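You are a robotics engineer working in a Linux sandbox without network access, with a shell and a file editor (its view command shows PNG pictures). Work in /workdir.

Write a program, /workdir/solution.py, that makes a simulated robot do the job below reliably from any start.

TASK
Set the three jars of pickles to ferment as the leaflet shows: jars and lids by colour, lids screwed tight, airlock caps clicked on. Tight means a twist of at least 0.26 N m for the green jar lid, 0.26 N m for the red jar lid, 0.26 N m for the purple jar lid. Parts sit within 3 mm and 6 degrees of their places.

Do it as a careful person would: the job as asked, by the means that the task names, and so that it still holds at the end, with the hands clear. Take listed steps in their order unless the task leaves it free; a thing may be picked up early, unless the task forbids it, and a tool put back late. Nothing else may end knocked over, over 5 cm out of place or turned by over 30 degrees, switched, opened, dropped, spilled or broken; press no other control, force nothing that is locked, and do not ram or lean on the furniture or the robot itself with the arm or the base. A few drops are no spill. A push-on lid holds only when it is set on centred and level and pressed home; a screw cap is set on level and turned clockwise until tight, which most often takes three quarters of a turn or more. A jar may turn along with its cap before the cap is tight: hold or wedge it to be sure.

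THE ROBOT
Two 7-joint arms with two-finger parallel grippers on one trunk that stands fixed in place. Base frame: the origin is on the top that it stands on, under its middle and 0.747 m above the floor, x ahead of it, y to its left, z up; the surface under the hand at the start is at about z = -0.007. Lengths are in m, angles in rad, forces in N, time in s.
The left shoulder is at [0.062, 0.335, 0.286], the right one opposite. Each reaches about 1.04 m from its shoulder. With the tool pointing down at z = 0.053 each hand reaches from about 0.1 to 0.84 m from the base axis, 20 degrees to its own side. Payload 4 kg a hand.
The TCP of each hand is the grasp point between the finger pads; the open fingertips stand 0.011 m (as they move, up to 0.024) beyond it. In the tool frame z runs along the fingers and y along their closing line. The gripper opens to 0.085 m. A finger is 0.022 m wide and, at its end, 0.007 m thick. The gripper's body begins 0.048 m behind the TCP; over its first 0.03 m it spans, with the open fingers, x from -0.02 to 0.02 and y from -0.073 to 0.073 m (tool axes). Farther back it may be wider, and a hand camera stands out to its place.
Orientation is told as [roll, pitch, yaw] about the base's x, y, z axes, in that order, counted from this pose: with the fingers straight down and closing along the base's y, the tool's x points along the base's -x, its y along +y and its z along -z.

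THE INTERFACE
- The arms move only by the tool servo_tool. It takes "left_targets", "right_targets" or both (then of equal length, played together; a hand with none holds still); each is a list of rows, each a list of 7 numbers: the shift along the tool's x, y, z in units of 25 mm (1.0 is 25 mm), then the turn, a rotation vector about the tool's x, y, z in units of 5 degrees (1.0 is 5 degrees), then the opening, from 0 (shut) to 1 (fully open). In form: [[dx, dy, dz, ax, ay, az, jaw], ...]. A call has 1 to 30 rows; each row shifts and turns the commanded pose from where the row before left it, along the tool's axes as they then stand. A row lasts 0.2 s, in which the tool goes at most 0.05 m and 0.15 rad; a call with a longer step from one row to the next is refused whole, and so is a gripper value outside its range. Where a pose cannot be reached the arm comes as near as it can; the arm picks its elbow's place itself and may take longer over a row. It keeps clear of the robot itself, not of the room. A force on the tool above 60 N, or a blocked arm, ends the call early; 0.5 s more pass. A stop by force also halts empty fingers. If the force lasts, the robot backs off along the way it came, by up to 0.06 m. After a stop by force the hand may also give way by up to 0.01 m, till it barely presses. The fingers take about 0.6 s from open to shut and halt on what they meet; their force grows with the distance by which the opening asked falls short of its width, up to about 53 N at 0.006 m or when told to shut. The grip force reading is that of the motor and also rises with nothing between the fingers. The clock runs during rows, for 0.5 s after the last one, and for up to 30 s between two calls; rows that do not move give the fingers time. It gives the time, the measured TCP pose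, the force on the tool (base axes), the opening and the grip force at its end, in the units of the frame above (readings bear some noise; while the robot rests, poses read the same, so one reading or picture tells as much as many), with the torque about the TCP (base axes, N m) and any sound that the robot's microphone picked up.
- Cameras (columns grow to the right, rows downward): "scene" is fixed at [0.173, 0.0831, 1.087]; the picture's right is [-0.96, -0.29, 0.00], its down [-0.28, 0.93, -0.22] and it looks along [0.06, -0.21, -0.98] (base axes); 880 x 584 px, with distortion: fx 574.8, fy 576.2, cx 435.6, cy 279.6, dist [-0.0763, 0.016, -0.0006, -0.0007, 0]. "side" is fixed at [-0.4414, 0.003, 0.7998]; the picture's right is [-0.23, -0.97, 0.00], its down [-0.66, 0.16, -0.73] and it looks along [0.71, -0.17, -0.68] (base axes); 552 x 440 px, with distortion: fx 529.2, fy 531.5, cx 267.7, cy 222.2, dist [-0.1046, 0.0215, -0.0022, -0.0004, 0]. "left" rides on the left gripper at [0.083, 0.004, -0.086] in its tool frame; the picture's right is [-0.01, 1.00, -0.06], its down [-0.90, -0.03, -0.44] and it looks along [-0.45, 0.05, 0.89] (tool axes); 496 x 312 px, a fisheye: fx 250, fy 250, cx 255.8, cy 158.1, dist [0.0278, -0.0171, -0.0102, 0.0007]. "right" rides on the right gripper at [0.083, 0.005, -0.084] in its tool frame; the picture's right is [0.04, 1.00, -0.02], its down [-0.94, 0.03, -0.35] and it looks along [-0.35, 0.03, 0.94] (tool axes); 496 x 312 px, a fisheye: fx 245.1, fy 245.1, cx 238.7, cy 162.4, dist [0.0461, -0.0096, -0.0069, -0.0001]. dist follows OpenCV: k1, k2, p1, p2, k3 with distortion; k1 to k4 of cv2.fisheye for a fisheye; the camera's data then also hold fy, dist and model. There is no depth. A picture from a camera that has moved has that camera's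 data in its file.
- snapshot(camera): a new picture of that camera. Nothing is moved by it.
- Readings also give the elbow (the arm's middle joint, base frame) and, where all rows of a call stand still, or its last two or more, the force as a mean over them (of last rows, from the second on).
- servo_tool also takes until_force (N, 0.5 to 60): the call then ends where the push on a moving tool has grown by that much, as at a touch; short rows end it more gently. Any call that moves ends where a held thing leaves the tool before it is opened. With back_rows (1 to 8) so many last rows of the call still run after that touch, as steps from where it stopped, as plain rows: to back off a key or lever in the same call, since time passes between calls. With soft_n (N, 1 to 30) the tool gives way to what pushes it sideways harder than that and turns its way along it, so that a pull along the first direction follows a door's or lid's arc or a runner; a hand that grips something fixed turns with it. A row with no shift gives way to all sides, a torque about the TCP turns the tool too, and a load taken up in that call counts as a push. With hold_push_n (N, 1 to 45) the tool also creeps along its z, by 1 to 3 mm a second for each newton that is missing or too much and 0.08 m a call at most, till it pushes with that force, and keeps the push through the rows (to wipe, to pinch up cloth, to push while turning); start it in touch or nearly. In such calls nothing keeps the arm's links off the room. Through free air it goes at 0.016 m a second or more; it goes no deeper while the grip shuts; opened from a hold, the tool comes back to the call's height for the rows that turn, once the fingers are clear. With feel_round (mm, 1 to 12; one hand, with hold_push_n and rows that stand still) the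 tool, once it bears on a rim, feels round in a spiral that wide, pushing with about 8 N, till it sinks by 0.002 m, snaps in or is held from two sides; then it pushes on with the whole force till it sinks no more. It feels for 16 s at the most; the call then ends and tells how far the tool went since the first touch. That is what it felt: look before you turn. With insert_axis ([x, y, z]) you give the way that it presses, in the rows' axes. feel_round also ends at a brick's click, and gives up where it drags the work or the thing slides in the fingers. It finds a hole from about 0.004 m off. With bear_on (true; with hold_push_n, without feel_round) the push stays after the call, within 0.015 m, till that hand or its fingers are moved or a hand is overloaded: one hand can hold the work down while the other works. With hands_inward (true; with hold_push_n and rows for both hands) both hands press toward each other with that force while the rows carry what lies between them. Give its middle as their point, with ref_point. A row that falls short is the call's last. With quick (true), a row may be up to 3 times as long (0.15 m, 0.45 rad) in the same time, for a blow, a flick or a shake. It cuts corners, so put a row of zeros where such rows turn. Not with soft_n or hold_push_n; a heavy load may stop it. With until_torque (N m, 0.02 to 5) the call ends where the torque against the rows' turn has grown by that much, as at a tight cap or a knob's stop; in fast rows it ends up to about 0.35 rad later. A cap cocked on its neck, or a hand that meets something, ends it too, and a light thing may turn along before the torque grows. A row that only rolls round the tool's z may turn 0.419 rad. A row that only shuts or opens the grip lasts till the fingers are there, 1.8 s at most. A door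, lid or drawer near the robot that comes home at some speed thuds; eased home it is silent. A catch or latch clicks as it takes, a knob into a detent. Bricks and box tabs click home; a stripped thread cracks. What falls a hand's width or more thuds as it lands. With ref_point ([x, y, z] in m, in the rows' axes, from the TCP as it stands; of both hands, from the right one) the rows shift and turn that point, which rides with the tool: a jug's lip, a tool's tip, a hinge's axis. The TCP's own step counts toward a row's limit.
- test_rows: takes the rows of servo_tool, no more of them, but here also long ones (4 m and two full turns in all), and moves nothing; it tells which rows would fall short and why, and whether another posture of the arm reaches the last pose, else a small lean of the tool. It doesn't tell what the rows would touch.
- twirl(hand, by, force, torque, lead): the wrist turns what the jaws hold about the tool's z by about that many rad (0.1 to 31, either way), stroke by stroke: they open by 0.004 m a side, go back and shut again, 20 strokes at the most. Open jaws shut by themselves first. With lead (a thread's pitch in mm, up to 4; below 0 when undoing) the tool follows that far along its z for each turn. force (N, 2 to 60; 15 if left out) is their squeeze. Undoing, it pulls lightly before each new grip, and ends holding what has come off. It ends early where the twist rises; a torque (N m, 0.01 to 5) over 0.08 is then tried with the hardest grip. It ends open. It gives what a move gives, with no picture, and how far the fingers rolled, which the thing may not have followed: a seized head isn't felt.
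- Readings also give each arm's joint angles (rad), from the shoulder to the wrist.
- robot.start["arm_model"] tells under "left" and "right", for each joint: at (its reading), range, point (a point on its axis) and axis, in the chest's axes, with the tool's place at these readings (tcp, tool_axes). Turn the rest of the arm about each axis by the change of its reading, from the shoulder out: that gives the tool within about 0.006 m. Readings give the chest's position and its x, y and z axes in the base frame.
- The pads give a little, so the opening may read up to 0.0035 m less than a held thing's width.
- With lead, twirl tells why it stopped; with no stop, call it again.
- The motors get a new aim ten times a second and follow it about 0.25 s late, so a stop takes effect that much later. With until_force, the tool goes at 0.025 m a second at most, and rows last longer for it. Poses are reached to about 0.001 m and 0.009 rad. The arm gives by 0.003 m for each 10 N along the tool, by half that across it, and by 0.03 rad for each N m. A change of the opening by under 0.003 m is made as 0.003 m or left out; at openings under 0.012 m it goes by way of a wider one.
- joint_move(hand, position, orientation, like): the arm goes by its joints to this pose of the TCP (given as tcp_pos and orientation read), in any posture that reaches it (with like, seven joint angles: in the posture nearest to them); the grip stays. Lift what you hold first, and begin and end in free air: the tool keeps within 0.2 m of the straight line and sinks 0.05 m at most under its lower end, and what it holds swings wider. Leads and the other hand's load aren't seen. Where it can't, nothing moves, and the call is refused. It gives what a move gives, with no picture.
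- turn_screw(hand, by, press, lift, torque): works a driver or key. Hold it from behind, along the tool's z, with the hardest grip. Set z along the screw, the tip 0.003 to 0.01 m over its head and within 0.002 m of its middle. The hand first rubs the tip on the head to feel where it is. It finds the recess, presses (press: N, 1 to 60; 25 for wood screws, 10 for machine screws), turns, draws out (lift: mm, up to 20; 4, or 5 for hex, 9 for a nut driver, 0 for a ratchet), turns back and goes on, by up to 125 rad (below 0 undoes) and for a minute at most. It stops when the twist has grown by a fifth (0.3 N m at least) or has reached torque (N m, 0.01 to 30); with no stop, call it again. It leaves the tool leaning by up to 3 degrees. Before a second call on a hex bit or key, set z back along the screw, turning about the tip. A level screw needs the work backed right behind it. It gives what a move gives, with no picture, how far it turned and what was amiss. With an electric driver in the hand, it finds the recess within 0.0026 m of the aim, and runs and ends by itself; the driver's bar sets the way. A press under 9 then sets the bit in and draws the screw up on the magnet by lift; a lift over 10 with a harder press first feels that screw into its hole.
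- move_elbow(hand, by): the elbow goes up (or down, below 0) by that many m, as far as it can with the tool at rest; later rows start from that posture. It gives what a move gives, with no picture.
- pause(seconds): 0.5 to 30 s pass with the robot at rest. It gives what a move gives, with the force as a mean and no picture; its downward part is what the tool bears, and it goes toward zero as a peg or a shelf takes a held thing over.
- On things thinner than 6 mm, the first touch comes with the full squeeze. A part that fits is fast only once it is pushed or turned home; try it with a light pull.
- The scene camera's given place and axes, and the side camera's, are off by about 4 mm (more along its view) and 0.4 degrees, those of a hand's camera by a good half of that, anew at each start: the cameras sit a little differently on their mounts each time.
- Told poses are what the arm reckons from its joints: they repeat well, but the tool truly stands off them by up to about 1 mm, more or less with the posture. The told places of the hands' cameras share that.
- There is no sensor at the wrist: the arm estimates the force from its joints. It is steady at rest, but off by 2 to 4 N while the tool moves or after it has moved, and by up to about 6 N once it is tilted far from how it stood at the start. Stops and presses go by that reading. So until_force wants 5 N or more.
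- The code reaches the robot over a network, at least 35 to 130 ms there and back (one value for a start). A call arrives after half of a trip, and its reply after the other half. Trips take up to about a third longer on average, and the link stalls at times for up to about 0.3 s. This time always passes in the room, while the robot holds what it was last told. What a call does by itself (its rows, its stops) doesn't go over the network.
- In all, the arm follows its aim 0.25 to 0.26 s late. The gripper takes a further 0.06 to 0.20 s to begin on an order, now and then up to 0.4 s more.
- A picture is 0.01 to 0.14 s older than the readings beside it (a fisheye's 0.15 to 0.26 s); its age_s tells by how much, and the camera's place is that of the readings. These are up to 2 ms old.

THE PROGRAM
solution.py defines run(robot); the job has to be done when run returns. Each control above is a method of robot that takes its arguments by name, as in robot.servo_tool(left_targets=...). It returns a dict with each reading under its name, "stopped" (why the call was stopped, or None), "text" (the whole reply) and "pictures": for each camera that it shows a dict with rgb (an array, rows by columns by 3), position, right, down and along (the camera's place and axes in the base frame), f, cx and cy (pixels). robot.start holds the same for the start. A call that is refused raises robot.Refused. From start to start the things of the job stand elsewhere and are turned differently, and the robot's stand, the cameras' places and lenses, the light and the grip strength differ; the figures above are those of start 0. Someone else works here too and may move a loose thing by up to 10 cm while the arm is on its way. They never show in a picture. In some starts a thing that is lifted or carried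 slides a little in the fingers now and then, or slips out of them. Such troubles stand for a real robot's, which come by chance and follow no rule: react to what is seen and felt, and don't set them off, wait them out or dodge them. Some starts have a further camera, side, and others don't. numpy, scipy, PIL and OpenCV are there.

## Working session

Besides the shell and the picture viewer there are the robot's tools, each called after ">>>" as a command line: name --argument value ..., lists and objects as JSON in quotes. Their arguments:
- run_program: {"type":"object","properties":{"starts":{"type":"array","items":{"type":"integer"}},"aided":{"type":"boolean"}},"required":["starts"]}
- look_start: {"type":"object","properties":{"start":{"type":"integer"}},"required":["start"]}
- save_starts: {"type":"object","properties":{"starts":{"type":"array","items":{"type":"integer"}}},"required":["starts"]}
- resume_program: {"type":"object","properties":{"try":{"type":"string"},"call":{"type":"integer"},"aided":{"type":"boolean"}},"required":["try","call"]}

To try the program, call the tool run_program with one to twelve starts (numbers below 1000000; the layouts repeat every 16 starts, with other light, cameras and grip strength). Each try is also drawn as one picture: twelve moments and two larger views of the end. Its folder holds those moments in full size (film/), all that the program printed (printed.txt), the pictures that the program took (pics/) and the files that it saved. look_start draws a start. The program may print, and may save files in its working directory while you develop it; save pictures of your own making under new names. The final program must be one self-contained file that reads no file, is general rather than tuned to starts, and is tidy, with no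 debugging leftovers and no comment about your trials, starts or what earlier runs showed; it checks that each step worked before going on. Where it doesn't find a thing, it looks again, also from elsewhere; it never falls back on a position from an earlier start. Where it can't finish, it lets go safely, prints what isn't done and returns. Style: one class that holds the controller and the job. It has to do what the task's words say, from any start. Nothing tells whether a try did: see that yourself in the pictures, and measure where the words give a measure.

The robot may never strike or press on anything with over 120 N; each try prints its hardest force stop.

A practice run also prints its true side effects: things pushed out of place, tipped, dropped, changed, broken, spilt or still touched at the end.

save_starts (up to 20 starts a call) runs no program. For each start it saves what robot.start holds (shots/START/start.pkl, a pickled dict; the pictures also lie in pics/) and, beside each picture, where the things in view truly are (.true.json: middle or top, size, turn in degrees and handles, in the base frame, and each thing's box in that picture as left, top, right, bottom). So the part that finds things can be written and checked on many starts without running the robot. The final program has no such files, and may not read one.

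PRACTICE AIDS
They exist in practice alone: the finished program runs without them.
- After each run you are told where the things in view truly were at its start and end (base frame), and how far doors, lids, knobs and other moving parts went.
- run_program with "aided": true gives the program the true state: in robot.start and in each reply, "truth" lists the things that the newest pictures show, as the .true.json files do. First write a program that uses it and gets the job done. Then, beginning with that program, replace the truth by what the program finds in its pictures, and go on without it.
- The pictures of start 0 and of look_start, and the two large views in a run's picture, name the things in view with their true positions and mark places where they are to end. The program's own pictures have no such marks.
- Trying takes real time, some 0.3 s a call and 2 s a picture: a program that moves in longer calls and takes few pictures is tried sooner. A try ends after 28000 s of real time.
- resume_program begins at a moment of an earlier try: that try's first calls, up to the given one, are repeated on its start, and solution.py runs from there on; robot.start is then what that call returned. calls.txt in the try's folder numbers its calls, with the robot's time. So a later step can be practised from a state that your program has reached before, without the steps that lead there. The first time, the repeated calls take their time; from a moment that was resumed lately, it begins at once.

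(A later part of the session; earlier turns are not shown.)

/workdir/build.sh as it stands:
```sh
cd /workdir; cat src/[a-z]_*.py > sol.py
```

```bash
cd /workdir && sh build.sh && wc sol.py && cat src/a_head* src/b_view* src/c_outline*
```

```text
 1632  9867 81420 sol.py
"""Sets three jars of pickles to ferment: jars, presses, lids, airlocks and caps, in that order."""
import itertools
from types import SimpleNamespace as Record

import cv2
import numpy as np
from scipy.sparse.csgraph import dijkstra
from scipy.spatial.transform import Rotation

X, Y, Z = np.eye(3)
MM = 1e-3
TOOL_DOWN = np.diag([-1.0, 1.0, -1.0])
FULL_OPEN = 0.085
EYE = np.array([0.083, 0.0, -0.085])  # about where a hand's camera is, in tool axes
TWIST = 0.6  # N m asked for on a lid, well over the 0.26 that counts as tight
GIVE = 0.0005  # m by which the arm yields for each newton
COLOURS = ("green", "red", "purple")

# Shapes of the kit in mm; one common scale is measured on the crate at each start.
CRATE = Record(pitch=102.0, pocket=36.3, length=150.7, width=48.7, top=33.0, floor=8.5, label=30.35, label_edge=40.7)
STAND = Record(length=92.0, width=22.5, top=19.3, lift=6.0)
LEAFLET = Record(length=210.0, lean=151.0, top=265.0, depth=190.0)
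JAR = Record(half=35.0, corner=8.0, shoulder=88.0, radius=26.0, bore=23.4, top=110.4, filling=79.5,
             label=20.7, label_low=42.0, label_high=65.0)
PRESS = Record(radius=21.1, disc=4.8, top=27.8, tab=10.0, thick=3.0, ring=15.83, hole=2.35)
LID = Record(radius=29.7, skirt=18.0, top=28.7, grommet=10.7, hole=4.8, ceiling=15.5, rests=9.0, tight=14.3)
AIRLOCK = Record(radius=14.35, stem=14.3, stem_radius=4.6, top=56.3, seat=13.4)
CAP = Record(radius=17.3, bore=14.5, top=11.2, seat=8.0, ring=8.15, hole=1.1)
SYMMETRY = {"jar": 90, "press": 180, "cap": 60}  # degrees after which a part looks the same again


# ---------------------------------------------------------------- geometry

def turn(vector):
    """Rotation matrices of rotation vectors."""
    vector = np.asarray(vector, float)
    return Rotation.from_rotvec(vector.reshape(-1, 3)).as_matrix().reshape(vector.shape + (3,))


def about(axis, angle):
    return turn(np.multiply.outer(angle, axis))


def rotvec(matrix):
    return Rotation.from_matrix(matrix).as_rotvec()


def flipped(matrix):
    return np.swapaxes(matrix, -1, -2)


def length(vector):
    return np.linalg.norm(vector, axis=-1)


def unit(vector):
    return vector / (length(vector)[..., None] + 1e-12)


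def heading(vector):
    return np.arctan2(vector[..., 1], vector[..., 0])


def wrap(angle, period=2 * np.pi):
    return (angle + period / 2) % period - period / 2


def ticks(reach, step):
    return np.arange(-round(reach / step), round(reach / step) + 1) * step


def grid(*axes):
    return np.stack(np.meshgrid(*axes, indexing="ij"), -1).reshape(-1, len(axes))


def level_shifts(along, across, step):
    return grid(ticks(along, step), ticks(across, step), [0.0])


def changed(record, **fields):
    return Record(**{**vars(record), **fields})


def swung(thing, R, pivot):
    return changed(thing, p=pivot + R @ (thing.p - pivot), R=R @ thing.R)


def among(thing, things):
    return any(thing is other for other in things)


# ---------------------------------------------------------------- pictures

TO_TONE = np.array([[0.33, 0.707, 0.408], [0.34, -0.707, 0.408], [0.33, 0.0, -0.816]], np.float32)


def make_view(picture):
    """A picture as log brightness and two log colour ratios, with its camera."""
    u, _, v = np.linalg.svd(np.column_stack([picture["right"], picture["down"], picture["along"]]))
    rgb = cv2.GaussianBlur(np.asarray(picture["rgb"], np.float32), (0, 0), 0.7)
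    view = Record(p=np.array(picture["position"], float), R=u @ v, tone=np.log(rgb + 14) @ TO_TONE,
                  f=np.array([picture["f"], picture.get("fy", picture["f"])]),
                  centre=np.array([picture["cx"], picture["cy"]]), fisheye=picture.get("model") == "fisheye",
                  dist=np.array(picture.get("dist", np.zeros(5)), float), free=np.ones(rgb.shape[:2], np.float32))
    if view.fisheye:
        view.free[length(np.indices(view.free.shape).T[..., ::-1] - view.centre).T > 1.08 * view.f[0]] = 0
    return view


def project(view, points):
    x, y, z = np.moveaxis((points - view.p) @ view.R, -1, 0)
    k = view.dist
    if view.fisheye:
        r = np.hypot(x, y) + 1e-12
        angle = np.arctan2(r, z)
        a2 = np.minimum(angle * angle, 1.7)
        gain = angle * (1 + a2 * (k[0] + a2 * (k[1] + a2 * (k[2] + a2 * k[3])))) / r
        flat = x * gain, y * gain
    else:
        z = np.maximum(z, 0.02)
        x, y = x / z, y / z
        r2 = np.minimum(x * x + y * y, 2.0)
        gain = 1 + r2 * (k[0] + r2 * (k[1] + r2 * k[4]))
        flat = (x * gain + 2 * k[2] * x * y + k[3] * (r2 + 2 * x * x),
                y * gain + 2 * k[3] * x * y + k[2] * (r2 + 2 * y * y))
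    return np.stack(flat, -1) * view.f + view.centre


def sample(image, pixels, border=cv2.BORDER_REPLICATE):
    """Interpolated values of an image at any array of pixel places."""
    flat = np.clip(pixels, -9, 4000).reshape(-1, 2).astype(np.float32)
    block = np.pad(flat, ((0, -len(flat) % 512), (0, 0))).reshape(-1, 512, 2)
    values = cv2.remap(image, block, None, cv2.INTER_LINEAR, borderMode=border)
    return values.reshape((-1,) + image.shape[2:])[:len(flat)].reshape(pixels.shape[:-1] + image.shape[2:])


def in_sight(view, pixels):
    return sample(view.free, pixels, cv2.BORDER_CONSTANT) > 0.99


def hide(view, points):
    """Marks what lies behind the hull of these points as unseen."""
    hull = cv2.convexHull(np.clip(project(view, points), -4000, 4000).round().astype(np.int32))
    cv2.fillConvexPoly(view.free, hull, 0.0)
    cv2.polylines(view.free, [hull], True, 0.0, 4)


def hide_balls(view, centres, radii):
    ring = circle(1.0, 0.0, 10)[:, :3]
    for centre, radius in zip(centres, radii):
        sight = centre - view.p
        if sight @ view.R[:, 2] > 0.2 * length(sight) and length(sight) > 1.5 * radius:
            across = unit(np.cross(view.R[:, 1], sight))
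            hide(view, centre + 1.05 * radius * ring @ [across, unit(np.cross(sight, across)), ANY])


def masked(view, solids):
    """A copy of the view in which these solids, and what lies behind them, count as unseen."""
    view = changed(view, free=view.free.copy())
    for body in solids:
        foot, top = (np.vstack(np.linspace(ring, np.roll(ring, 1, 0), 8)) for ring in np.split(skin(body), 2))
        rings = foot + np.linspace(0, 1, 2 + int(body.half[2] / 0.03))[:, None, None] * (top - foot)
        for points in map(np.vstack, zip(rings, rings[1:])):
            ahead = unit(points - view.p) @ view.R[:, 2] > 0.2
            if ahead.any():
                hide(view, points[ahead])
    return view


def level_plane(centre, reach, step, yaw=0.0):
    """A square grid of points on the level plane through centre."""
    return centre + level_shifts(reach, reach, step).reshape(len(ticks(reach, step)), -1, 3) @ about(Z, yaw).T


def table_tone(view):
    pixels = project(view, level_plane(np.array([0.35, -0.1, 0.0]), 0.36, 0.012))
    seen = in_sight(view, pixels)
    return np.median(sample(view.tone, pixels)[seen] if seen.sum() > 100 else view.tone[view.free > 0], axis=0)


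def steepness(view, points):
    """How well a view shows these points: 1 from right above, 0 when they are out of sight."""
    return in_sight(view, project(view, points)) * unit(points - view.p)[..., 2] ** 4


def mosaic(views, points, cue):
    """The mean of a cue over the views (nan where none sees), from the tones relative to the table's."""
    weights = np.array([steepness(view, points) for view in views])
    cues = np.array([cue(sample(view.tone, project(view, points)) - table_tone(view)) for view in views])
    return ((weights * cues).sum(0) / np.where(weights.sum(0) > 0.01, weights.sum(0), np.nan)).astype(np.float32)


# ---------------------------------------------------------------- outlines
# An outline has one row for each point: its place (mm), the edge's direction, and how the tone is
# to rise from the edge's right to its left as seen (zeros where any change will do).

ANY, BRIGHT, DARK = np.zeros(3), X, -X
WOOD, YELLOW = np.array([0, 0.65, 0.75]), np.array([0, 0.3, 0.95])
HUES = {"green": np.array([0, -0.84, 0.54]), "red": np.array([0, 0.88, 0.47]),
        "purple": np.array([0, 0.55, -0.83])}
PICKLES = {"green": np.array([0, -0.05, 1.0]), "red": np.array([0, 0.56, 0.83]), "purple": np.array([0, 0.98, -0.17])}


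def line(a, b, count=8, step=ANY, margin=0.1):
    a, b = np.array(a, float), np.array(b, float)
    points = a + np.linspace(margin, 1 - margin, count)[:, None] * (b - a)
    return np.hstack([points, np.tile(np.r_[unit(b - a), step], (count, 1))])


def frame(x, y, z, count=8, step=ANY, shift=0.0):
    corners = [(shift - x, -y, z), (shift + x, -y, z), (shift + x, y, z), (shift - x, y, z)]
    return np.vstack([line(corners[i - 1], corners[i], count, step) for i in range(4)])


def circle(radius, z, count=40, step=ANY):
    angle = np.arange(count) * 2 * np.pi / count
    c, s = np.cos(angle), np.sin(angle)
    return np.c_[radius * c, radius * s, np.full(count, z), -s, c, 0 * c, np.tile(step, (count, 1))]


def holes(shape, count, z):
    return np.vstack([circle(shape.hole, z, 6, DARK) + np.r_[centre, np.zeros(6)]
                      for centre in circle(shape.ring, 0.0, count)[:, :3]])


def from_below(rows):
    return rows * np.repeat([1, -1, 1], 3)


def drum(radius, low, high, eye, step, count=40):
    """The silhouette of an upright cylinder."""
    top, foot = circle(radius, high, count, step), circle(radius, low, count, step)
    facing = top[:, :2] @ eye[:2] > radius ** 2
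    top[facing, 6:] *= -1
    foot[~facing, 6:] *= -1
    rows = [top[facing != (eye[2] > high)], foot[facing != (eye[2] < low)]]
    if facing.any():
        for sense, ends in ((1, (low, high)), (-1, (high, low))):
            rim = about(Z, heading(eye) + sense * np.arccos(radius / length(eye[:2]))) @ X * radius
            dots = int(count * (high - low) / (6 * radius) * length(unit(eye)[:2]))
            rows.append(line(rim + ends[0] * Z, rim + ends[1] * Z, dots, step))
    return np.vstack(rows)


def crate_outline(thing, eye):
    c = CRATE
    rim = frame(c.length, c.width, c.top, 16)
    rows = [rim[np.cross(rim[:, 3:6], eye - rim[:, :3])[:, 2] > -10]]
    for x in (-c.pitch, 0.0, c.pitch):
        rows.append(frame(c.pocket, c.pocket, c.top, 10, DARK, x))
        rows.append(line((x - c.label, -c.label_edge, c.top), (x + c.label, -c.label_edge, c.top)))
        rows += [line((x + end, -c.label_edge, c.top), (x + end, -c.width, c.top), 3, margin=0.3)
                 for end in (-c.label, c.label)]
    return np.vstack(rows)


def stand_outline(thing, eye):
    top, foot = (frame(STAND.length, STAND.width, z, 14, WOOD) for z in (STAND.top, 0.0))
    facing = np.cross(top[:, 3:6], eye - top[:, :3])[:, 2] < 0
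    return np.vstack([top[~facing], foot[facing]])


def leaflet_outline(thing, eye):
    s = LEAFLET
    corners = [(-s.length, 0, 0), (s.length, 0, 0), (s.length, s.lean, s.top), (-s.length, s.lean, s.top)]
    return np.vstack([line(corners[i - 1], corners[i], 14, BRIGHT, 0.04) for i in range(4)])


def jar_labels(eye):
    """The turns that lead to those faces of a jar whose labels show."""
    faces = about(Z, np.arange(4) * np.pi / 2)
    return [face for face in faces if unit(eye @ face - [JAR.half, 0, JAR.label_low])[0] > 0.15]


def jar_outline(thing, eye):
    j = JAR
    rows = [circle(j.radius, j.top, 40, BRIGHT), circle(j.bore, j.top, 40, DARK)]
    for face in jar_labels(eye) if thing.colour else ():
        corners = [face @ (j.half, y, z) for y, z in ((-j.label, j.label_low), (j.label, j.label_low),
                                                       (j.label, j.label_high), (-j.label, j.label_high))]
        step = 0.6 * DARK + 0.7 * HUES[thing.colour]
        rows += [line(corners[i - 1], corners[i], (4, 14)[i % 2], step) for i in range(4)]
    return np.vstack(rows)


def press_outline(thing, eye):
    p = PRESS
    if eye[2] < 0:
        return drum(p.radius, 0.0, p.disc, eye, BRIGHT, 60)
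    rows = np.vstack([circle(p.radius, p.disc, 40, BRIGHT), holes(p, 10, p.disc)])
    sight = rows[:, None, :3] + unit(eye - rows[:, None, :3]) * np.arange(0, 50, 2.0)[:, None]
    behind_tab = (np.abs(sight) < [p.tab + 1, p.thick + 1, p.top + 1]).all(-1).any(-1)
    return np.vstack([rows[~behind_tab], frame(p.tab, p.thick, p.top, 8, BRIGHT)])


def lid_outline(thing, eye):
    skirt, black = drum(LID.radius, 0.0, LID.skirt, eye, HUES[thing.colour], 48), 0.6 * (DARK - HUES[thing.colour])
    if eye[2] < 0:
        return np.vstack([skirt, from_below(circle(LID.hole, LID.ceiling, 20, black))])
    return np.vstack([skirt, drum(LID.grommet, LID.skirt, LID.top, eye, black, 32)])


def airlock_outline(thing, eye):
    a, steep = AIRLOCK, 0.7 * length(eye[:2])
    body, stem = drum(a.radius, a.stem, a.top, eye, BRIGHT), drum(a.stem_radius, 0.0, a.stem, eye, BRIGHT, 16)
    if eye[2] < -steep:
        return np.vstack([drum(a.radius, a.stem, a.top, eye, ANY), from_below(circle(a.radius, a.stem, 40, BRIGHT))])
    return np.vstack([body, circle(a.radius, a.top, 40, BRIGHT) if eye[2] > a.top + steep else stem])


def cap_outline(thing, eye):
    rows = [drum(CAP.radius, 0.0, CAP.top, eye, YELLOW, 48)]
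    if length(eye) < 250:
        rows.append(holes(CAP, 6, CAP.top) if eye[2] > 0 else from_below(circle(CAP.bore, 0.0, 36, DARK)))
    return np.vstack(rows)


OUTLINES = {"crate": crate_outline, "stand": stand_outline, "leaflet": leaflet_outline, "jar": jar_outline,
            "press": press_outline, "lid": lid_outline, "airlock": airlock_outline, "cap": cap_outline}


def outline(thing, view):
    """The edges of a thing that this camera can see, in the thing's own axes."""
    return OUTLINES[thing.kind](thing, (view.p - thing.p) @ thing.R / (thing.scale * MM))


def placed(thing, points):
    return thing.p + (np.asarray(points, float) * thing.scale * MM) @ thing.R.T


def edge_frames(view, points, directions):
    """Pixel places of edge points, with the unit steps along the edge and to its left."""
    pixels = project(view, points)
    along = unit(project(view, points + 1e-4 * directions) - pixels)
    return pixels, along, along[..., ::-1] * [1, -1]


def edge_strength(rise, steps):
    return np.where(steps.any(-1), (rise * steps).sum(-1), length(rise * [0.7, 1, 1]))


def search(views, thing, shifts, angles=(0.0,), blur=0.0):
    """Of all these shifts (from its heading) and yaws, the one under which a thing's outline meets most edges."""
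    shift, angle = grid(np.arange(len(shifts)), np.arange(len(angles))).T
    places = (thing.p + shifts @ about(Z, -heading(thing.R[:, 0])))[shift]
    axes = (about(Z, np.array(angles)) @ thing.R)[angle]
    scores = np.zeros(len(places))
    for view in views:
        rows = outline(thing, view)
        rows = rows[::1 + len(rows) // 120]
        for part in np.array_split(np.arange(len(places)), 1 + len(places) // 1000):
            points = places[part, None] + rows[:, :3] * thing.scale * MM @ flipped(axes[part])
            pixels, _, left = edge_frames(view, points, rows[:, 3:6] @ flipped(axes[part]))
            left *= np.maximum(1.2, blur * view.f[0] / length(points - view.p))[..., None]
            rise = sample(view.tone, pixels + left) - sample(view.tone, pixels - left)
            met = np.tanh(edge_strength(rise, rows[:, 6:]) / 0.12)
            scores[part] += np.where(in_sight(view, pixels), met, 0.2).mean(1) / len(views)
    best = scores.argmax()
    return changed(thing, p=places[best], R=axes[best], score=scores[best])


def nearest_edges(view, thing, rows, width):
    """For each outline point the strongest edge within width pixels across it, and its weight."""
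    pixels, along, left = edge_frames(view, placed(thing, rows[:, :3]), rows[:, 3:6] @ thing.R.T)
    offsets = np.arange(-width - 1, width + 1.1, 0.25)
    across = pixels[:, None] + offsets[:, None] * left[:, None]
    profile = sum(sample(view.tone, across + k * along[:, None]) for k in (-1, 0, 1)) / 3
    strength = edge_strength(profile[:, 8:] - profile[:, :-8], rows[:, None, 6:])
    offsets = offsets[4:-4]
    peaks = (strength[:, 1:-1] >= strength[:, 2:]) & (strength[:, 1:-1] > strength[:, :-2])
    rated = np.where(peaks, strength[:, 1:-1], 0) * (1 - 0.4 * (offsets[1:-1] / width) ** 2)
    near = np.abs(offsets - offsets[1 + rated.argmax(1), None]) < 1.1
    height = np.take_along_axis(strength, 1 + rated.argmax(1)[:, None], 1)
    mass = near * np.maximum(strength - 0.8 * height, 0) + 1e-9
    offset = (mass * offsets).sum(1) / mass.sum(1)
    seen = in_sight(view, pixels - 2 * left) & in_sight(view, pixels + 2 * left)
    weight = np.clip((rated.max(1) - 0.012) / 0.04, 0, 1) * seen
    return Record(rows=rows, pixels=pixels + offset[:, None] * left, left=left, weight=weight, seen=seen)


def remounted(view, mount):
    """A hand camera's view with its place and axes put right by mount (tool axes)."""
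    if not mount.any():
        return view
    return changed(view, p=view.p + view.tool_R @ mount[:3], R=turn(view.tool_R @ mount[3:]) @ view.R)


def fit(views, thing, slack, mount_slack=(0.0,) * 6, widths=(5, 3, 2, 2), axes=np.eye(3)):
    """Moves a thing's outline onto the edges in the views.

    slack bounds the thing's shift and turn in these axes and its scale, mount_slack the error of
    the camera's mount. The result tells in support how much of the outline met an edge, and in
    seen how much of it was in sight.
    """
    slack = np.r_[slack, mount_slack]
    loose = np.flatnonzero(slack)
    state = np.zeros(13)

    def moved(at):
        return changed(thing, p=thing.p + axes @ at[:3], R=turn(axes @ at[3:6]) @ thing.R, scale=thing.scale + at[6])

    def pairs(at):
        return itertools.product([remounted(view, at[7:]) for view in views], [moved(at)])

    def misses(at):
        return np.concatenate([((project(v, placed(t, e.rows[:, :3])) - e.pixels) * e.left).sum(1)
                               for (v, t), e in zip(pairs(at), edges)])

    for width in widths:
        edges = [nearest_edges(v, t, outline(t, v), width) for v, t in pairs(state)]
        found = np.concatenate([e.weight for e in edges])
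        miss = misses(state)
        slope = np.column_stack([(misses(state + 1e-5 * np.eye(13)[i]) - miss) / 1e-5 for i in loose])
        for spread in (width / 2, width / 3, width / 4):
            weighted = slope.T * (found / (1 + (miss / spread) ** 2))
            prior = slack[loose] ** -2.0
            step = -np.linalg.solve(weighted @ slope + np.diag(prior), weighted @ miss + prior * state[loose])
            state[loose] += step
            miss = miss + slope @ step
    seen = np.concatenate([e.seen for e in edges])
    met = found * np.clip(2 - np.abs(miss) / 0.7, 0, 1)
    return changed(moved(state), mount=state[7:], support=met.sum() / max(seen.sum(), 1), seen=seen.mean())
```

```bash
cd /workdir && cat src/d_find*
```

```text
# ---------------------------------------------------------------- finding things

# How a part that rests with some tilt shows from above: its edge's radius and height (mm) and change of tone.
ROUND_EDGES = {"lid": [(0, LID.radius, 14, HUES.values()), (180, LID.radius, 25, HUES.values())],
               "cap": [(0, CAP.radius, 8, [YELLOW])],
               "press": [(0, PRESS.radius, PRESS.disc, [BRIGHT]), (128, 18, 18, [BRIGHT])],
               "airlock": [(0, AIRLOCK.radius, 59, [BRIGHT]), (90, 17, AIRLOCK.radius, [BRIGHT]),
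                           (180, AIRLOCK.radius, AIRLOCK.top - AIRLOCK.stem, [BRIGHT])]}


def wooden_blocks(views, shape, scale, centre, reach):
    """Places round centre where a long wooden block of this shape may stand, best first."""
    step, found = 0.004, []
    plane = level_plane(centre + 0.7 * shape.top * MM * Z, reach, step)
    warmth = np.nan_to_num(mosaic(views, plane, lambda tones: np.clip(tones @ WOOD / 0.22, 0, 1)), nan=0.45)
    long, wide = (round(half * scale * MM / step) for half in (shape.length, shape.width))
    for yaw in np.radians(np.arange(0, 180, 5)):
        shifts = level_plane(0.0, reach, step, yaw)
        warm = sample(warmth, shifts[..., 1::-1] / step + len(warmth) // 2)
        inside = cv2.blur(warm, (2 * wide - 1, 2 * long - 1))
        side, end = cv2.blur(warm, (3, 2 * long - 1)), cv2.blur(warm, (2 * wide - 1, 3))
        score = (inside - 0.7 * np.maximum(np.roll(side, wide + 3, 1), np.roll(side, -wide - 3, 1))
                 - 0.15 * (np.roll(end, long + 3, 0) + np.roll(end, -long - 3, 0)))
        at = np.unravel_index(score.argmax(), score.shape)
        found.append(Record(p=centre + shifts[at], R=about(Z, yaw), scale=scale, score=score[at]))
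    return sorted(found, key=lambda block: -block.score)


def label_colours(view, crate):
    """The colours of the crate's three labels along its length, and how plainly they show."""
    c = CRATE

    def tones(centres, half):
        points = grid(centres, np.linspace(-half, half, 7), [c.top])
        points = np.c_[points[:, 0] + points[:, 1], np.full(len(points), -(c.label_edge + c.width) / 2), points[:, 2]]
        return np.median(sample(view.tone, project(view, placed(crate, points))).reshape(-1, 7, 3), axis=1)

    labels = tones([-c.pitch, 0, c.pitch], 0.7 * c.label)
    labels -= labels.mean(0)
    return max((min(tone @ HUES[colour] for tone, colour in zip(labels, order)), order)
               for order in itertools.permutations(COLOURS))


def best(things):
    return max(things, key=lambda thing: thing.score)


def find_crate(view):
    crate = changed(wooden_blocks([view], CRATE, 0.96, np.array([0.5, -0.15, -0.005]), 0.56)[0], kind="crate")
    crate = search([view], crate, level_shifts(0.06, 0.012, 0.003), np.radians(ticks(6, 1.5)), 0.003)
    crate = best(search([view], changed(crate, scale=scale), level_shifts(0.008, 0.004, 0.002), np.radians(ticks(2, 1)))
                 for scale in np.arange(0.84, 1.1, 0.03))
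    crate = max((changed(crate, R=about(Z, flip) @ crate.R) for flip in (0.0, np.pi)),
                key=lambda one: label_colours(view, one))
    crate = fit([view], crate, [0.003, 0.003, 0, 0, 0, 0.02, 0.02], widths=(2, 1.5, 1.5))
    plain, colours = label_colours(view, crate)
    return changed(crate, colours=colours, score=crate.support ** 2 * crate.seen * min(plain / 0.15, 1))


def find_leaflet(views, crate):
    """The leaflet's board, looked for behind the crate."""
    board = Record(kind="leaflet", p=crate.p + 0.18 * crate.R[:, 1], R=crate.R, scale=1.0)
    shifts = grid(ticks(0.33, 0.03), ticks(0.12, 0.015), [0.0])
    rough = [search(views, changed(board, R=about(Z, yaw) @ board.R), shifts, blur=0.018)
             for yaw in np.radians(ticks(33, 3))]
    board = best(search(views, changed(board, scale=scale), level_shifts(0.032, 0.016, 0.008),
                        np.radians(ticks(3, 1.5)), 0.009)
                 for board in sorted(rough, key=lambda one: -one.score)[:6] for scale in np.arange(0.88, 1.13, 0.04))
    return fit(views, board, [0.005, 0.005, 0, 0, 0, 0.02, 0.02], widths=(5, 4, 3))


def measure_crate(views, crate, height_known=False):
    """The crate's pose and scale, and the camera's mount, from one hand's views all round it."""
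    apparent = [search([view], crate, level_shifts(0.024, 0.024, 0.002), np.radians(ticks(2, 1)), 0.002) for view in views]
    weights = np.repeat([max(one.score, 0.01) ** 3 for one in apparent], 2)[:, None]
    effect = np.vstack([np.c_[np.eye(2), -view.tool_R[:2, :2]] for view in views]) * weights
    shifts = np.concatenate([(one.p - crate.p)[:2] for one in apparent]) * weights[:, 0]
    guess = np.linalg.solve(effect.T @ effect + np.diag([0, 0, 0.01, 0.01]), effect.T @ shifts)
    mount = np.r_[guess[2:], np.zeros(4)]
    crate = changed(crate, p=crate.p + np.r_[guess[:2], 0], R=best(apparent).R)
    crate = fit([remounted(view, mount) for view in views], crate, [0.01, 0.01, 0 if height_known else 0.01, 0, 0, 0.02, 0.03],
                [0.003, 0.003, 0.004 if height_known else 0.001, 0.005, 0.005, 0.005], widths=(5, 4, 3, 2, 2))
    return changed(crate, mount=crate.mount + mount)


def measure(views, thing, reach, swing=0.0):
    """A thing's pose, looked for within reach (m) and swing (degrees) of how it is taken to stand."""
    turns = thing.kind in (*SYMMETRY, "crate", "stand") or aslant(thing)
    angles = np.radians(ticks(min(swing, 9) * turns, 3))
    found = search(views, thing, level_shifts(reach, reach, MM), angles)
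    if swing > 9 and thing.kind in SYMMETRY:
        found = best(search(views, changed(found, R=R), level_shifts(0.003, 0.003, MM), angles)
                     for R in about(Z, np.radians(ticks(min(swing, SYMMETRY[thing.kind] / 2), 15))) @ found.R)
    found = fit(views, found, [0.003, 0.003, 0.0003, 0, 0, 0.05 * turns, 0.02], widths=(3, 2, 2))
    return changed(found, scale=thing.scale)


def measure_closely(views, thing):
    """The same from close views, which also show a wrong yaw and which way up a cap lies."""
    sightings = [measure(views, thing, 0.007, swing) for swing in (0, 9, 90)]
    found = best(changed(one, score=one.score - 0.04 * doubt) for doubt, one in enumerate(sightings))
    if thing.kind == "cap":
        other = measure(views, swung(thing, about(X, np.pi), solids_of(thing)[0].p), 0.007, 90)
        return best([sightings[-1], other])
    return found


def measure_held(view, thing, settled):
    """A held thing's pose. Once settled it may only slide: plumb, or along the fingers where it is seen from above."""
    if not settled:
        return fit([view], thing, [0.001, 0.001, 0.0003, 0.005, 0.005, 0.02, 0.02], axes=view.tool_R)
    axes = view.tool_R if abs(unit(grip_point(thing) - view.p)[2]) > 0.9 else np.eye(3)
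    slid = best(search([view], changed(thing, p=thing.p + slide * axes[:, 2]), np.zeros((1, 3)), blur=MM)
                for slide in ticks(0.012, 0.0015))
    near, far = (fit([view], one, [0.0003, 0.0003, 0.003, 0, 0, 0, 0.03], axes=axes) for one in (thing, slid))
    return far if far.support > near.support + 0.15 else near


def table_plane(crate, height, step):
    shifts = level_shifts(0.58, 0.36, step) + height * crate.scale * MM * Z
    return crate.p + shifts.reshape(len(ticks(0.58, step)), -1, 3) @ crate.R.T


def peaks(plane, score):
    """The level places of a score's local maxima, highest first."""
    highest = (score == cv2.dilate(score, np.ones((13, 13)))) & (score > 0.3)
    return plane[highest][np.argsort(-score[highest])] * (X + Y)


def round_spots(views, crate, radius, height, step):
    """Places where the views show a round edge of this radius and height (mm) with the tone rising by step."""
    plane = table_plane(crate, height, radius * crate.scale * MM / 8)
    slope = np.nan_to_num(np.stack(np.gradient(mosaic(views, plane, lambda tones: tones @ step)), -1))
    slope /= length(slope)[..., None] + 0.02
    around = level_plane(0.0, 11, 1.0)
    ring = np.exp(-(length(around) - 8) ** 2)
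    return peaks(plane, sum(cv2.filter2D(slope[..., i], -1, -unit(around)[..., i] * ring / ring.sum()) for i in (0, 1)))


def colourful_spots(views, crate):
    plane = table_plane(crate, JAR.filling, 0.004)
    colour = np.nan_to_num(mosaic(views, plane, lambda tones: np.clip(length(tones[..., 1:]) / 0.08 - 0.4, 0, 1)))
    return peaks(plane, cv2.blur(colour, (13, 13)) - 0.7 * cv2.blur(colour, (35, 35)))


def best_views(views, thing):
    points = np.vstack([skin(body) for body in solids_of(thing)])
    rated = sorted(((steepness(view, points).mean(), i) for i, view in enumerate(views)), reverse=True)
    return [views[i] for rating, i in rated[:5] if rating >= 0.2 * rated[0][0]]


def colour_of(views, points, hues):
    return max(hues, key=lambda colour: np.nansum(mosaic(views, points, lambda tones: tones @ hues[colour])))


def examined(views, guess):
    """A rough guess at a thing, moved onto what the views show there and scored, an opaque underside more strictly."""
    views = best_views(views, guess)
    if guess.kind == "lid":
        guess.colour = colour_of(views, placed(guess, circle(20, LID.skirt)[:, :3]), HUES)
    if guess.kind == "jar":
        guess = search(views, guess, level_shifts(0.03, 0.03, 0.0015))
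        guess.colour = colour_of(views, placed(guess, level_shifts(21, 21, 3) + JAR.label_high * Z), PICKLES)
    if aslant(guess):
        guess = best(search(views, swung(guess, R, solids_of(guess)[0].p), level_shifts(0.009, 0.015, 0.003), blur=0.002)
                     for R in about(Z, np.radians(ALL_ROUND)))
    thing = search(views, measure(views, guess, 0.004, 90), np.zeros((1, 3)))
    score = max(thing.score, 0) * thing.support * min(3 * thing.seen, 1)
    return changed(thing, score=score ** 2 if overturned(thing) and thing.kind != "airlock" else score)


def guesses(views, crate, kind, known):
    """Rough poses in which things of this kind may stand or lie, in groups with the likeliest first."""
    thing = Record(kind=kind, colour=None, p=crate.p * Z, R=crate.R, scale=crate.scale)
    if kind == "stand":
        blocks = wooden_blocks(views, STAND, crate.scale, crate.p, 0.5)
        return [[changed(thing, p=block.p, R=block.R) for block in blocks[:4]]]
    if kind == "jar":
        return [[changed(thing, p=thing.p + spot) for spot in colourful_spots(views, crate)]]
    stand = all_solids(other for other in known if other.kind == "stand")
    groups = []
    for tilt, radius, height, steps in ROUND_EDGES[kind]:
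        for step in steps:
            spots = thing.p + round_spots(views, crate, radius, height, step)[:60]
            if kind == "airlock" and not tilt:
                spots[distance(spots + 0.005 * Z, stand) < 0, 2] += STAND.lift * crate.scale * MM
            groups.append([resting(thing, crate.R @ about(X, np.radians(tilt)), spot) for spot in spots])
    return groups


def find_loose(views, crate, fixed):
    """All things of the kit that stand or lie on the table beside the crate and these fixed ones."""
    known = [crate, *fixed]

    def vacant(thing):
        return distance(thing.p + 0.012 * Z, all_solids(other for other in known if other.kind != "stand")) > 0.004

    def missing(thing):
        alike = sum(other.kind == thing.kind and other.colour == thing.colour for other in known)
        return alike < (1 if thing.colour or thing.kind == "stand" else 3)

    views = [masked(view, all_solids(fixed)) for view in views]
    for kind in ("jar", "lid", "cap", "press", "stand", "airlock"):
        clear = [masked(view, solids_of(crate)[:kind == "stand"]) for view in views]
        seen = [examined(clear, guess) for group in guesses(clear, crate, kind, known)
                for guess in itertools.islice(filter(vacant, group), {"lid": 2, "cap": 6}.get(kind, 15))]
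        for thing in sorted(seen, key=lambda one: -one.score):
            if thing.score > 0.22 and vacant(thing) and missing(thing):
                known.append(thing)
                views = [masked(view, solids_of(thing) if kind != "stand" else []) for view in views]
    return known[1 + len(fixed):]
```

```bash
cd /workdir && cat src/e_arm* src/f_plan*
```

```text
# ---------------------------------------------------------------- arms

def arm_model(start, hand):
    model, chest, origin = start["arm_model"][hand], np.array(start["chest axes"]), np.array(start["chest position"])
    arm = Record(at=np.array(model["at"]), limits=np.array(model["range"]), points=origin + model["point"] @ chest,
                 axes=unit(model["axis"] @ chest), p=origin + model["tcp"] @ chest,
                 R=turn(rotvec((model["tool_axes"] @ chest).T)))
    straight = forward(arm, np.zeros(7))
    return changed(arm, shoulder=np.r_[straight.points[0, :2], straight.points[1, 2]], straight=straight.R,
                   links=np.diff(np.r_[straight.points[1::2, 2], straight.p[2]]), signs=np.sign(straight.axes.sum(1)))


def forward(arm, joints):
    """The tool's pose and the joints' points and axes at any array of postures."""
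    R, shift = np.eye(3), np.zeros(joints.shape[:-1] + (3,))
    points, axes = [], []
    for i in range(7):
        points.append(R @ arm.points[i] + shift)
        R = R @ about(arm.axes[i], joints[..., i] - arm.at[i])
        shift = points[i] - R @ arm.points[i]
        axes.append(R @ arm.axes[i])
    return Record(p=R @ arm.p + shift, R=R @ arm.R, points=np.stack(points, -2), axes=np.stack(axes, -2))


def postures(arm, p, R):
    """Elbow-up joint angles for rows of tool poses, and how far each stays from the arm's limits."""
    upper, fore, hand = arm.links
    wrist = p - hand * R[:, :, 2] - arm.shoulder
    toward = unit(wrist)
    span = np.clip(length(wrist), upper - fore + 0.01, upper + fore - 1e-4)[:, None]
    ahead = (upper ** 2 - fore ** 2 + span ** 2) / (2 * span)
    elbow = ahead * toward + np.sqrt(upper ** 2 - ahead ** 2) * unit(Z - toward * toward[:, 2:])
    swing = heading(wrist)
    lean, slope = (np.arctan2((v[:, :2] * unit(wrist[:, :2])).sum(1), v[:, 2]) for v in (elbow, span * toward - elbow))
    slope = lean + (slope - lean) % (2 * np.pi)
    rest = flipped(about(Z, swing) @ about(Y, slope)) @ R @ arm.straight.T
    side = np.where(rest[:, 0, 2] < 0, -1, 1)
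    roll = np.arctan2(side * rest[:, 1, 2], side * rest[:, 0, 2] + 0.005)
    bend = side * np.arccos(np.clip(rest[:, 2, 2], -1, 1))
    spin = heading((flipped(about(Z, roll) @ about(Y, bend)) @ rest)[:, :, 0])
    joints = arm.signs * np.c_[swing, lean, 0 * lean, slope - lean, roll, bend, spin]
    room = np.minimum(joints - arm.limits[:, 0], arm.limits[:, 1] - joints).min(1)
    return joints, np.minimum(room, 0.3 * (slope - lean))


def fingertip(opening):
    """How far the fingertips stand beyond the TCP."""
    return np.interp(opening / MM, [0, 20, 35, 61, 75, 85], [24, 23.9, 22.7, 18.7, 14.8, 11]) * MM


def hand_balls(opening):
    """Balls (x, y, z, radius in tool axes) that fill the fingers, the gripper and its camera."""
    half, tip = opening / 2 / MM, fingertip(opening) / MM
    balls = [(0, 0, z, 48) for z in range(-95, -320, -43)]
    balls += [(87, 0, -100, 33), (58, 0, -120, 28), (-42, 0, -100, 27), (52, 28, -150, 27), (52, -28, -150, 27)]
    for side, across in itertools.product((-1, 1), (-1, 0, 1)):
        for back, radius in ((3.3, 3.6), (9, 4.2), (15, 5.5), (23, 7), (33, 8), (43, 9)):
            balls.append((across * (11.5 - radius), side * (half + radius), tip - back, radius))
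        if across:
            balls += [(5 * across, side * (half + 17), tip - 55, 16), (5 * across, side * (0.8 * half + 23), tip - 72, 17),
                      (5 * across, side * (0.5 * half + 33), -78, 17)]
    return np.array(balls) * MM


def arm_balls(arm, joints, tool_balls):
    """Centres and radii of the balls that fill an arm, for rows of postures."""
    at = forward(arm, joints)
    wrist, elbow = at.points[:, 5:6], at.points[:, 3:4]
    share = np.linspace(0.15, 1, 6)[:, None]
    centres = [at.p[:, None] + tool_balls[:, :3] @ flipped(at.R), wrist + share * (elbow - wrist),
               elbow + 0.55 * share[1::2] * (arm.shoulder - elbow)]
    return np.concatenate(centres, 1), np.r_[tool_balls[:, 3], np.full(9, 0.06)]


# ---------------------------------------------------------------- solids
# A solid is a box with rounded upright edges: half length, half width, rounding, foot and top (mm).

def column(radius, low, high):
    return radius, radius, radius, low, high


BODIES = {
    "crate": [(CRATE.length, CRATE.width, 0, 0, CRATE.top), (CRATE.length + 24, 12, 0, 0, 6)],
    "stand": [(STAND.length, STAND.width, 0, 0, STAND.top)],
    "jar": [(JAR.half, JAR.half, JAR.corner, 0, JAR.shoulder), column(JAR.radius, JAR.shoulder, JAR.top)],
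    "press": [column(PRESS.radius, 0, PRESS.disc), (PRESS.tab, PRESS.thick, 0, 0, PRESS.top)],
    "lid": [column(LID.radius + 1, 0, LID.skirt), column(LID.grommet, 0, LID.top)],
    "airlock": [column(AIRLOCK.radius, AIRLOCK.stem, AIRLOCK.top), column(AIRLOCK.stem_radius, 0, AIRLOCK.stem)],
    "cap": [column(CAP.radius, 0, CAP.top)],
}


def solid(centre, half, R=np.eye(3), rounding=0.0):
    return Record(p=np.array(centre, float), R=R, half=np.array(half, float), rounding=rounding)


def rod(a, b, radius):
    along = unit(np.subtract(b, a))
    across = unit(np.cross(np.eye(3)[np.abs(along).argmin()], along))
    return solid(np.add(a, b) / 2, (radius, radius, length(np.subtract(b, a)) / 2),
                 np.c_[across, np.cross(along, across), along], radius)


def padded(solids, margin):
    return [changed(body, half=body.half + margin, rounding=body.rounding + margin) for body in solids]


def trunk_solids(arms):
    return [rod(-0.02 * Z, 0.07 * Z, 0.047), solid((-0.018, 0, 0.1), (0.093, 0.026, 0.032)),
            rod((0, 0, 0.12), (-0.14, 0, 0.7), 0.024), rod((-0.14, 0, 0.62), (-0.14, 0, 0.78), 0.09),
            *(rod(arm.shoulder * (X + Y), arm.shoulder + 0.05 * Z, 0.052) for arm in arms)]


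def arm_solids(arm, joints):
    at = forward(arm, joints)
    elbow, wrist = at.points[3], at.points[5]
    links = ((arm.shoulder, elbow), (elbow, wrist), (wrist, at.p - 0.1 * at.R[:, 2]))
    return [*(rod(a + 0.05 * unit(a - b), b + 0.05 * unit(b - a), 0.06) for a, b in links),
            solid(at.p - 0.04 * at.R[:, 2], (0.02, 0.075, 0.064), at.R),
            solid(at.p + at.R @ [0.07, 0, -0.12], (0.045, 0.047, 0.047), at.R)]


def solids_of(thing):
    size = thing.scale * MM
    if thing.kind == "leaflet":
        s = LEAFLET
        return [solid(placed(thing, (0, s.lean / 2, s.top / 2)), size * np.array([s.length + 8, 4, np.hypot(s.lean, s.top) / 2 + 8]),
                      thing.R @ about(X, -np.arctan2(s.lean, s.top))),
                solid(placed(thing, (0, 0.7 * s.depth, s.top / 4)), size * np.array([s.length + 8, 0.3 * s.depth, s.top / 4]), thing.R)]
    return [solid(placed(thing, (0, 0, (low + high) / 2)), size * np.array([x, y, (high - low) / 2]), thing.R, size * r)
            for x, y, r, low, high in BODIES[thing.kind]]


def all_solids(things):
    return [body for thing in things for body in solids_of(thing)]


def skin(body, count=12):
    """Points round the foot and the top of a solid."""
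    ring = circle(1.0, 0.0, count)[:, :3] @ about(Z, np.pi / count)
    ring = ring * body.rounding + np.sign(ring.round(6)) * (body.half - body.rounding)
    return body.p + np.vstack([ring - body.half * Z, ring + body.half * Z]) @ body.R.T


def distance(points, solids):
    """How far each point is from the nearest solid."""
    flat = points.reshape(-1, 3)
    nearest = np.full(len(flat), np.inf)
    for body in solids:
        x, y, z = np.abs(body.R.T @ (flat - body.p).T) - (body.half - body.rounding * (X + Y))[:, None]
        side = np.where((x > 0) & (y > 0), np.sqrt(x * x + y * y), np.maximum(x, y)) - body.rounding
        nearest = np.minimum(nearest, np.where((side > 0) & (z > 0), np.sqrt(side * side + z * z), np.maximum(side, z)))
    return nearest.reshape(points.shape[:-1])


def clearance(arm, joints, tool_balls, solids):
    centres, radii = arm_balls(arm, joints, tool_balls)
    return (distance(centres, solids) - radii).min(-1)


# ---------------------------------------------------------------- planning

def way_to_hold(tilt, width, middle, depth, yaws, lean=-1, roll=0):
    """How a part is held that rests tilted about its x by so many degrees.

    The pads are width apart, at middle along its axis, and reach depth below that (mm). The hand has
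    one of these yaws from the part's own, at most this lean as the part goes in, and this roll about it.
    """
    return Record(stance=about(X, np.radians(tilt)), width=width, middle=middle, depth=depth, yaws=yaws, lean=lean,
                  roll=np.radians(roll))


ALL_ROUND, ALONG, ACROSS = range(0, 360, 15), (0, 180), (90, 270)
HOLDS = {kind: [way_to_hold(*way) for way in ways] for kind, ways in {
    "jar": [(0, 52.0, 102.0, 9.0, ALL_ROUND, 21)],
    "press": [(0, 6.0, 23.0, 7.0, ALONG, 6), (0, 20.0, 21.0, 10.0, ACROSS), (128, 42.2, 2.4, 10.0, ACROSS)],
    "lid": [(0, 60.8, 13.0, 9.5, ALL_ROUND, 16), (180, 60.8, 5.0, 9.5, ALL_ROUND)],
    "airlock": [(0, 28.6, 38.0, 13.0, ALL_ROUND, 56), (90, 28.6, 38.0, 11.7, ACROSS, 56),
                (90, 28.6, 38.0, 6.5, ACROSS, -1, -14), (90, 28.6, 38.0, 6.5, ACROSS, -1, 14),
                (180, 28.6, 22.0, 12.0, ALL_ROUND)],
    "cap": [(0, 34.6, 8.5, 6.5, ALL_ROUND, 16), (180, 34.6, 2.7, 6.5, ALL_ROUND)],
}.items()}
HOVER = 0.08
STAND_OFF = 0.13  # from where one hand goes straight to the other
DETOUR = 7  # the cost of setting a part down and taking it anew


def aslant(thing):
    return abs(thing.R[2, 2]) < 0.95


def overturned(thing):
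    return thing.R[2, 2] < -0.3


def holds_of(thing):
    return [hold for hold in HOLDS[thing.kind] if hold.stance[2] @ thing.R[2] > 0.97]


def width_of(thing):
    return thing.hold.width * thing.scale * MM


def grip_point(thing):
    return placed(thing, thing.hold.middle * Z)


def top_of(thing):
    return max(skin(body)[:, 2].max() for body in solids_of(thing))


def resting(thing, R, spot):
    """The thing as it rests with these axes on a level top, its middle over the spot."""
    bodies = solids_of(changed(thing, p=0 * Z, R=R))
    return changed(thing, p=spot - np.r_[bodies[0].p[:2], min(skin(body, 48)[:, 2].min() for body in bodies)], R=R)


def tool_axes(yaw, lean):
    return about(Z, yaw) @ about(Y, lean) @ TOOL_DOWN


def lean_of(R):
    return np.degrees(np.arccos(np.clip(-R[..., 2, 2], -1, 1)))


def grasp_place(thing, R):
    """Where a tool with these axes has the thing well between the pads and the fingers' lower corner clear."""
    pad, depth = 0.011, thing.hold.depth * thing.scale * MM
    slope = np.abs(R[..., 2, 0]) + 1e-9
    edge = np.minimum(pad, depth / (2 * slope))
    anchor = np.stack([np.sign(R[..., 2, 0]) * (edge - pad), 0 * edge,
                       fingertip(width_of(thing)) + (depth - edge * slope) / R[..., 2, 2]], -1)
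    return grip_point(thing) - (R @ anchor[..., None])[..., 0]


def backed_off(p, R, height):
    """The tool's place drawn back along the fingers up to this height."""
    return p + R[..., 2] * ((height - p[..., 2]) / R[..., 2, 2])[..., None]


def aside(p, R, by=0.07):
    """The tool's place shifted level so that its camera comes over where the fingers were."""
    return p - by * unit(R[..., 0] * (X + Y))


def in_tool_axes(thing, p, R):
    return changed(thing, p=(thing.p - p) @ R, R=R.T @ thing.R)


def in_base_axes(thing, p, R):
    return changed(thing, p=p + R @ thing.p, R=R @ thing.R)


def tool_pose(load, p, R):
    """Where the tool has to be for its load to have this pose."""
    return p - R @ load.R.T @ load.p, R @ load.R.T


def tool_balls(opening, load=None):
    balls = [hand_balls(opening)]
    for body in solids_of(load) if load else ():
        balls += [np.pad(skin(body), ((0, 0), (0, 1))), [np.r_[body.p, body.half.min()]]]
    return np.vstack(balls)


def approach_costs(arm, stops, R, balls, solids, table):
    """How cramped it is for the tool to pass these rows of places with these axes; inf where it can't."""
    joints, rooms = zip(*(postures(arm, p, R) for p in stops))
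    room = np.min(rooms, 0)
    costs = np.where((room > 0.07) & (np.ptp(joints, axis=0).max(1) < 1.2), np.maximum(1 - room / 0.3, 0) ** 2, np.inf)
    lowest = np.min([p[:, 2] for p in stops], 0) + (R[:, 2] @ balls[:, :3].T - balls[:, 3]).min(1)
    costs[lowest < table] = np.inf
    open_ = np.isfinite(costs)
    if open_.any():
        gap = np.min([clearance(arm, q[open_], balls, solids) for q in joints], 0)
        costs[open_] += np.where(gap > MM, 3 * np.maximum(1 - gap / 0.015, 0) ** 2 - 5 * np.minimum(gap - 0.06, 0), np.inf)
    return costs


def route(arm, start, goal, balls, solids, gap, floor):
    """Postures through which the arm gets from start to goal, a gap off the solids and over the floor, or []."""
    ends = forward(arm, np.array([start, goal]))
    swing, radius, height, spin = grid(ticks(2.0, 0.4), [0.2, 0.35, 0.5], [0.22, 0.33, 0.44], ticks(2.4, 1.2)).T
    places = np.c_[arm.shoulder[0] + radius * np.cos(swing), arm.shoulder[1] + radius * np.sin(swing), height]
    exits = [ends.p + rise * way for rise in (0.04, 0.09, 0.15) for way in (Z, -ends.R[:, :, 2], Z + X / 2)]
    vias, room = postures(arm, np.vstack([places, *exits]),
                          np.vstack([tool_axes(swing + spin + np.pi, 0 * spin), *(ends.R for _ in exits)]))

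    def margins(joints):
        centres, radii = arm_balls(arm, joints, balls)
        return np.c_[(distance(centres, solids) - radii).min(1), (centres[..., 2] - radii).min(1)]

    nodes = np.vstack([start, goal, vias[room > 0.07]])
    wanted = np.minimum(margins(nodes) - [2 * MM, 5 * MM], [gap, floor])
    usable = (wanted >= wanted[:2].min(0)).all(1)
    nodes, wanted = nodes[usable], wanted[usable]
    steps = length((nodes[:, None] - nodes) * [1, 1.5, 1, 1, 0.5, 0.5, 0.3])
    costs, checked = steps + 0.3, set()
    for _ in range(1500):
        before = dijkstra(costs, indices=0, return_predecessors=True)[1]
        path = [1]
        while path[0] > 0:
            path.insert(0, before[path[0]])
        if path[0] < 0:
            break
        for a, b in set(zip(path, path[1:])) - checked:
            share = np.linspace(0, 1, 4 + int(steps[a, b] / 0.03))[:, None]
            gain = np.maximum(steps[a, b] * share - 0.1, 0) * [0.04, 0.2]
            needed = np.minimum(np.minimum(wanted[a] + gain, wanted[b] + gain[::-1]), [gap, floor])
            if (margins(nodes[a] + share * (nodes[b] - nodes[a])) < needed).any():
                costs[a, b] = 0
            checked.add((a, b))
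        if all(costs[a, b] for a, b in zip(path, path[1:])):
            return list(nodes[path])
    return []
```

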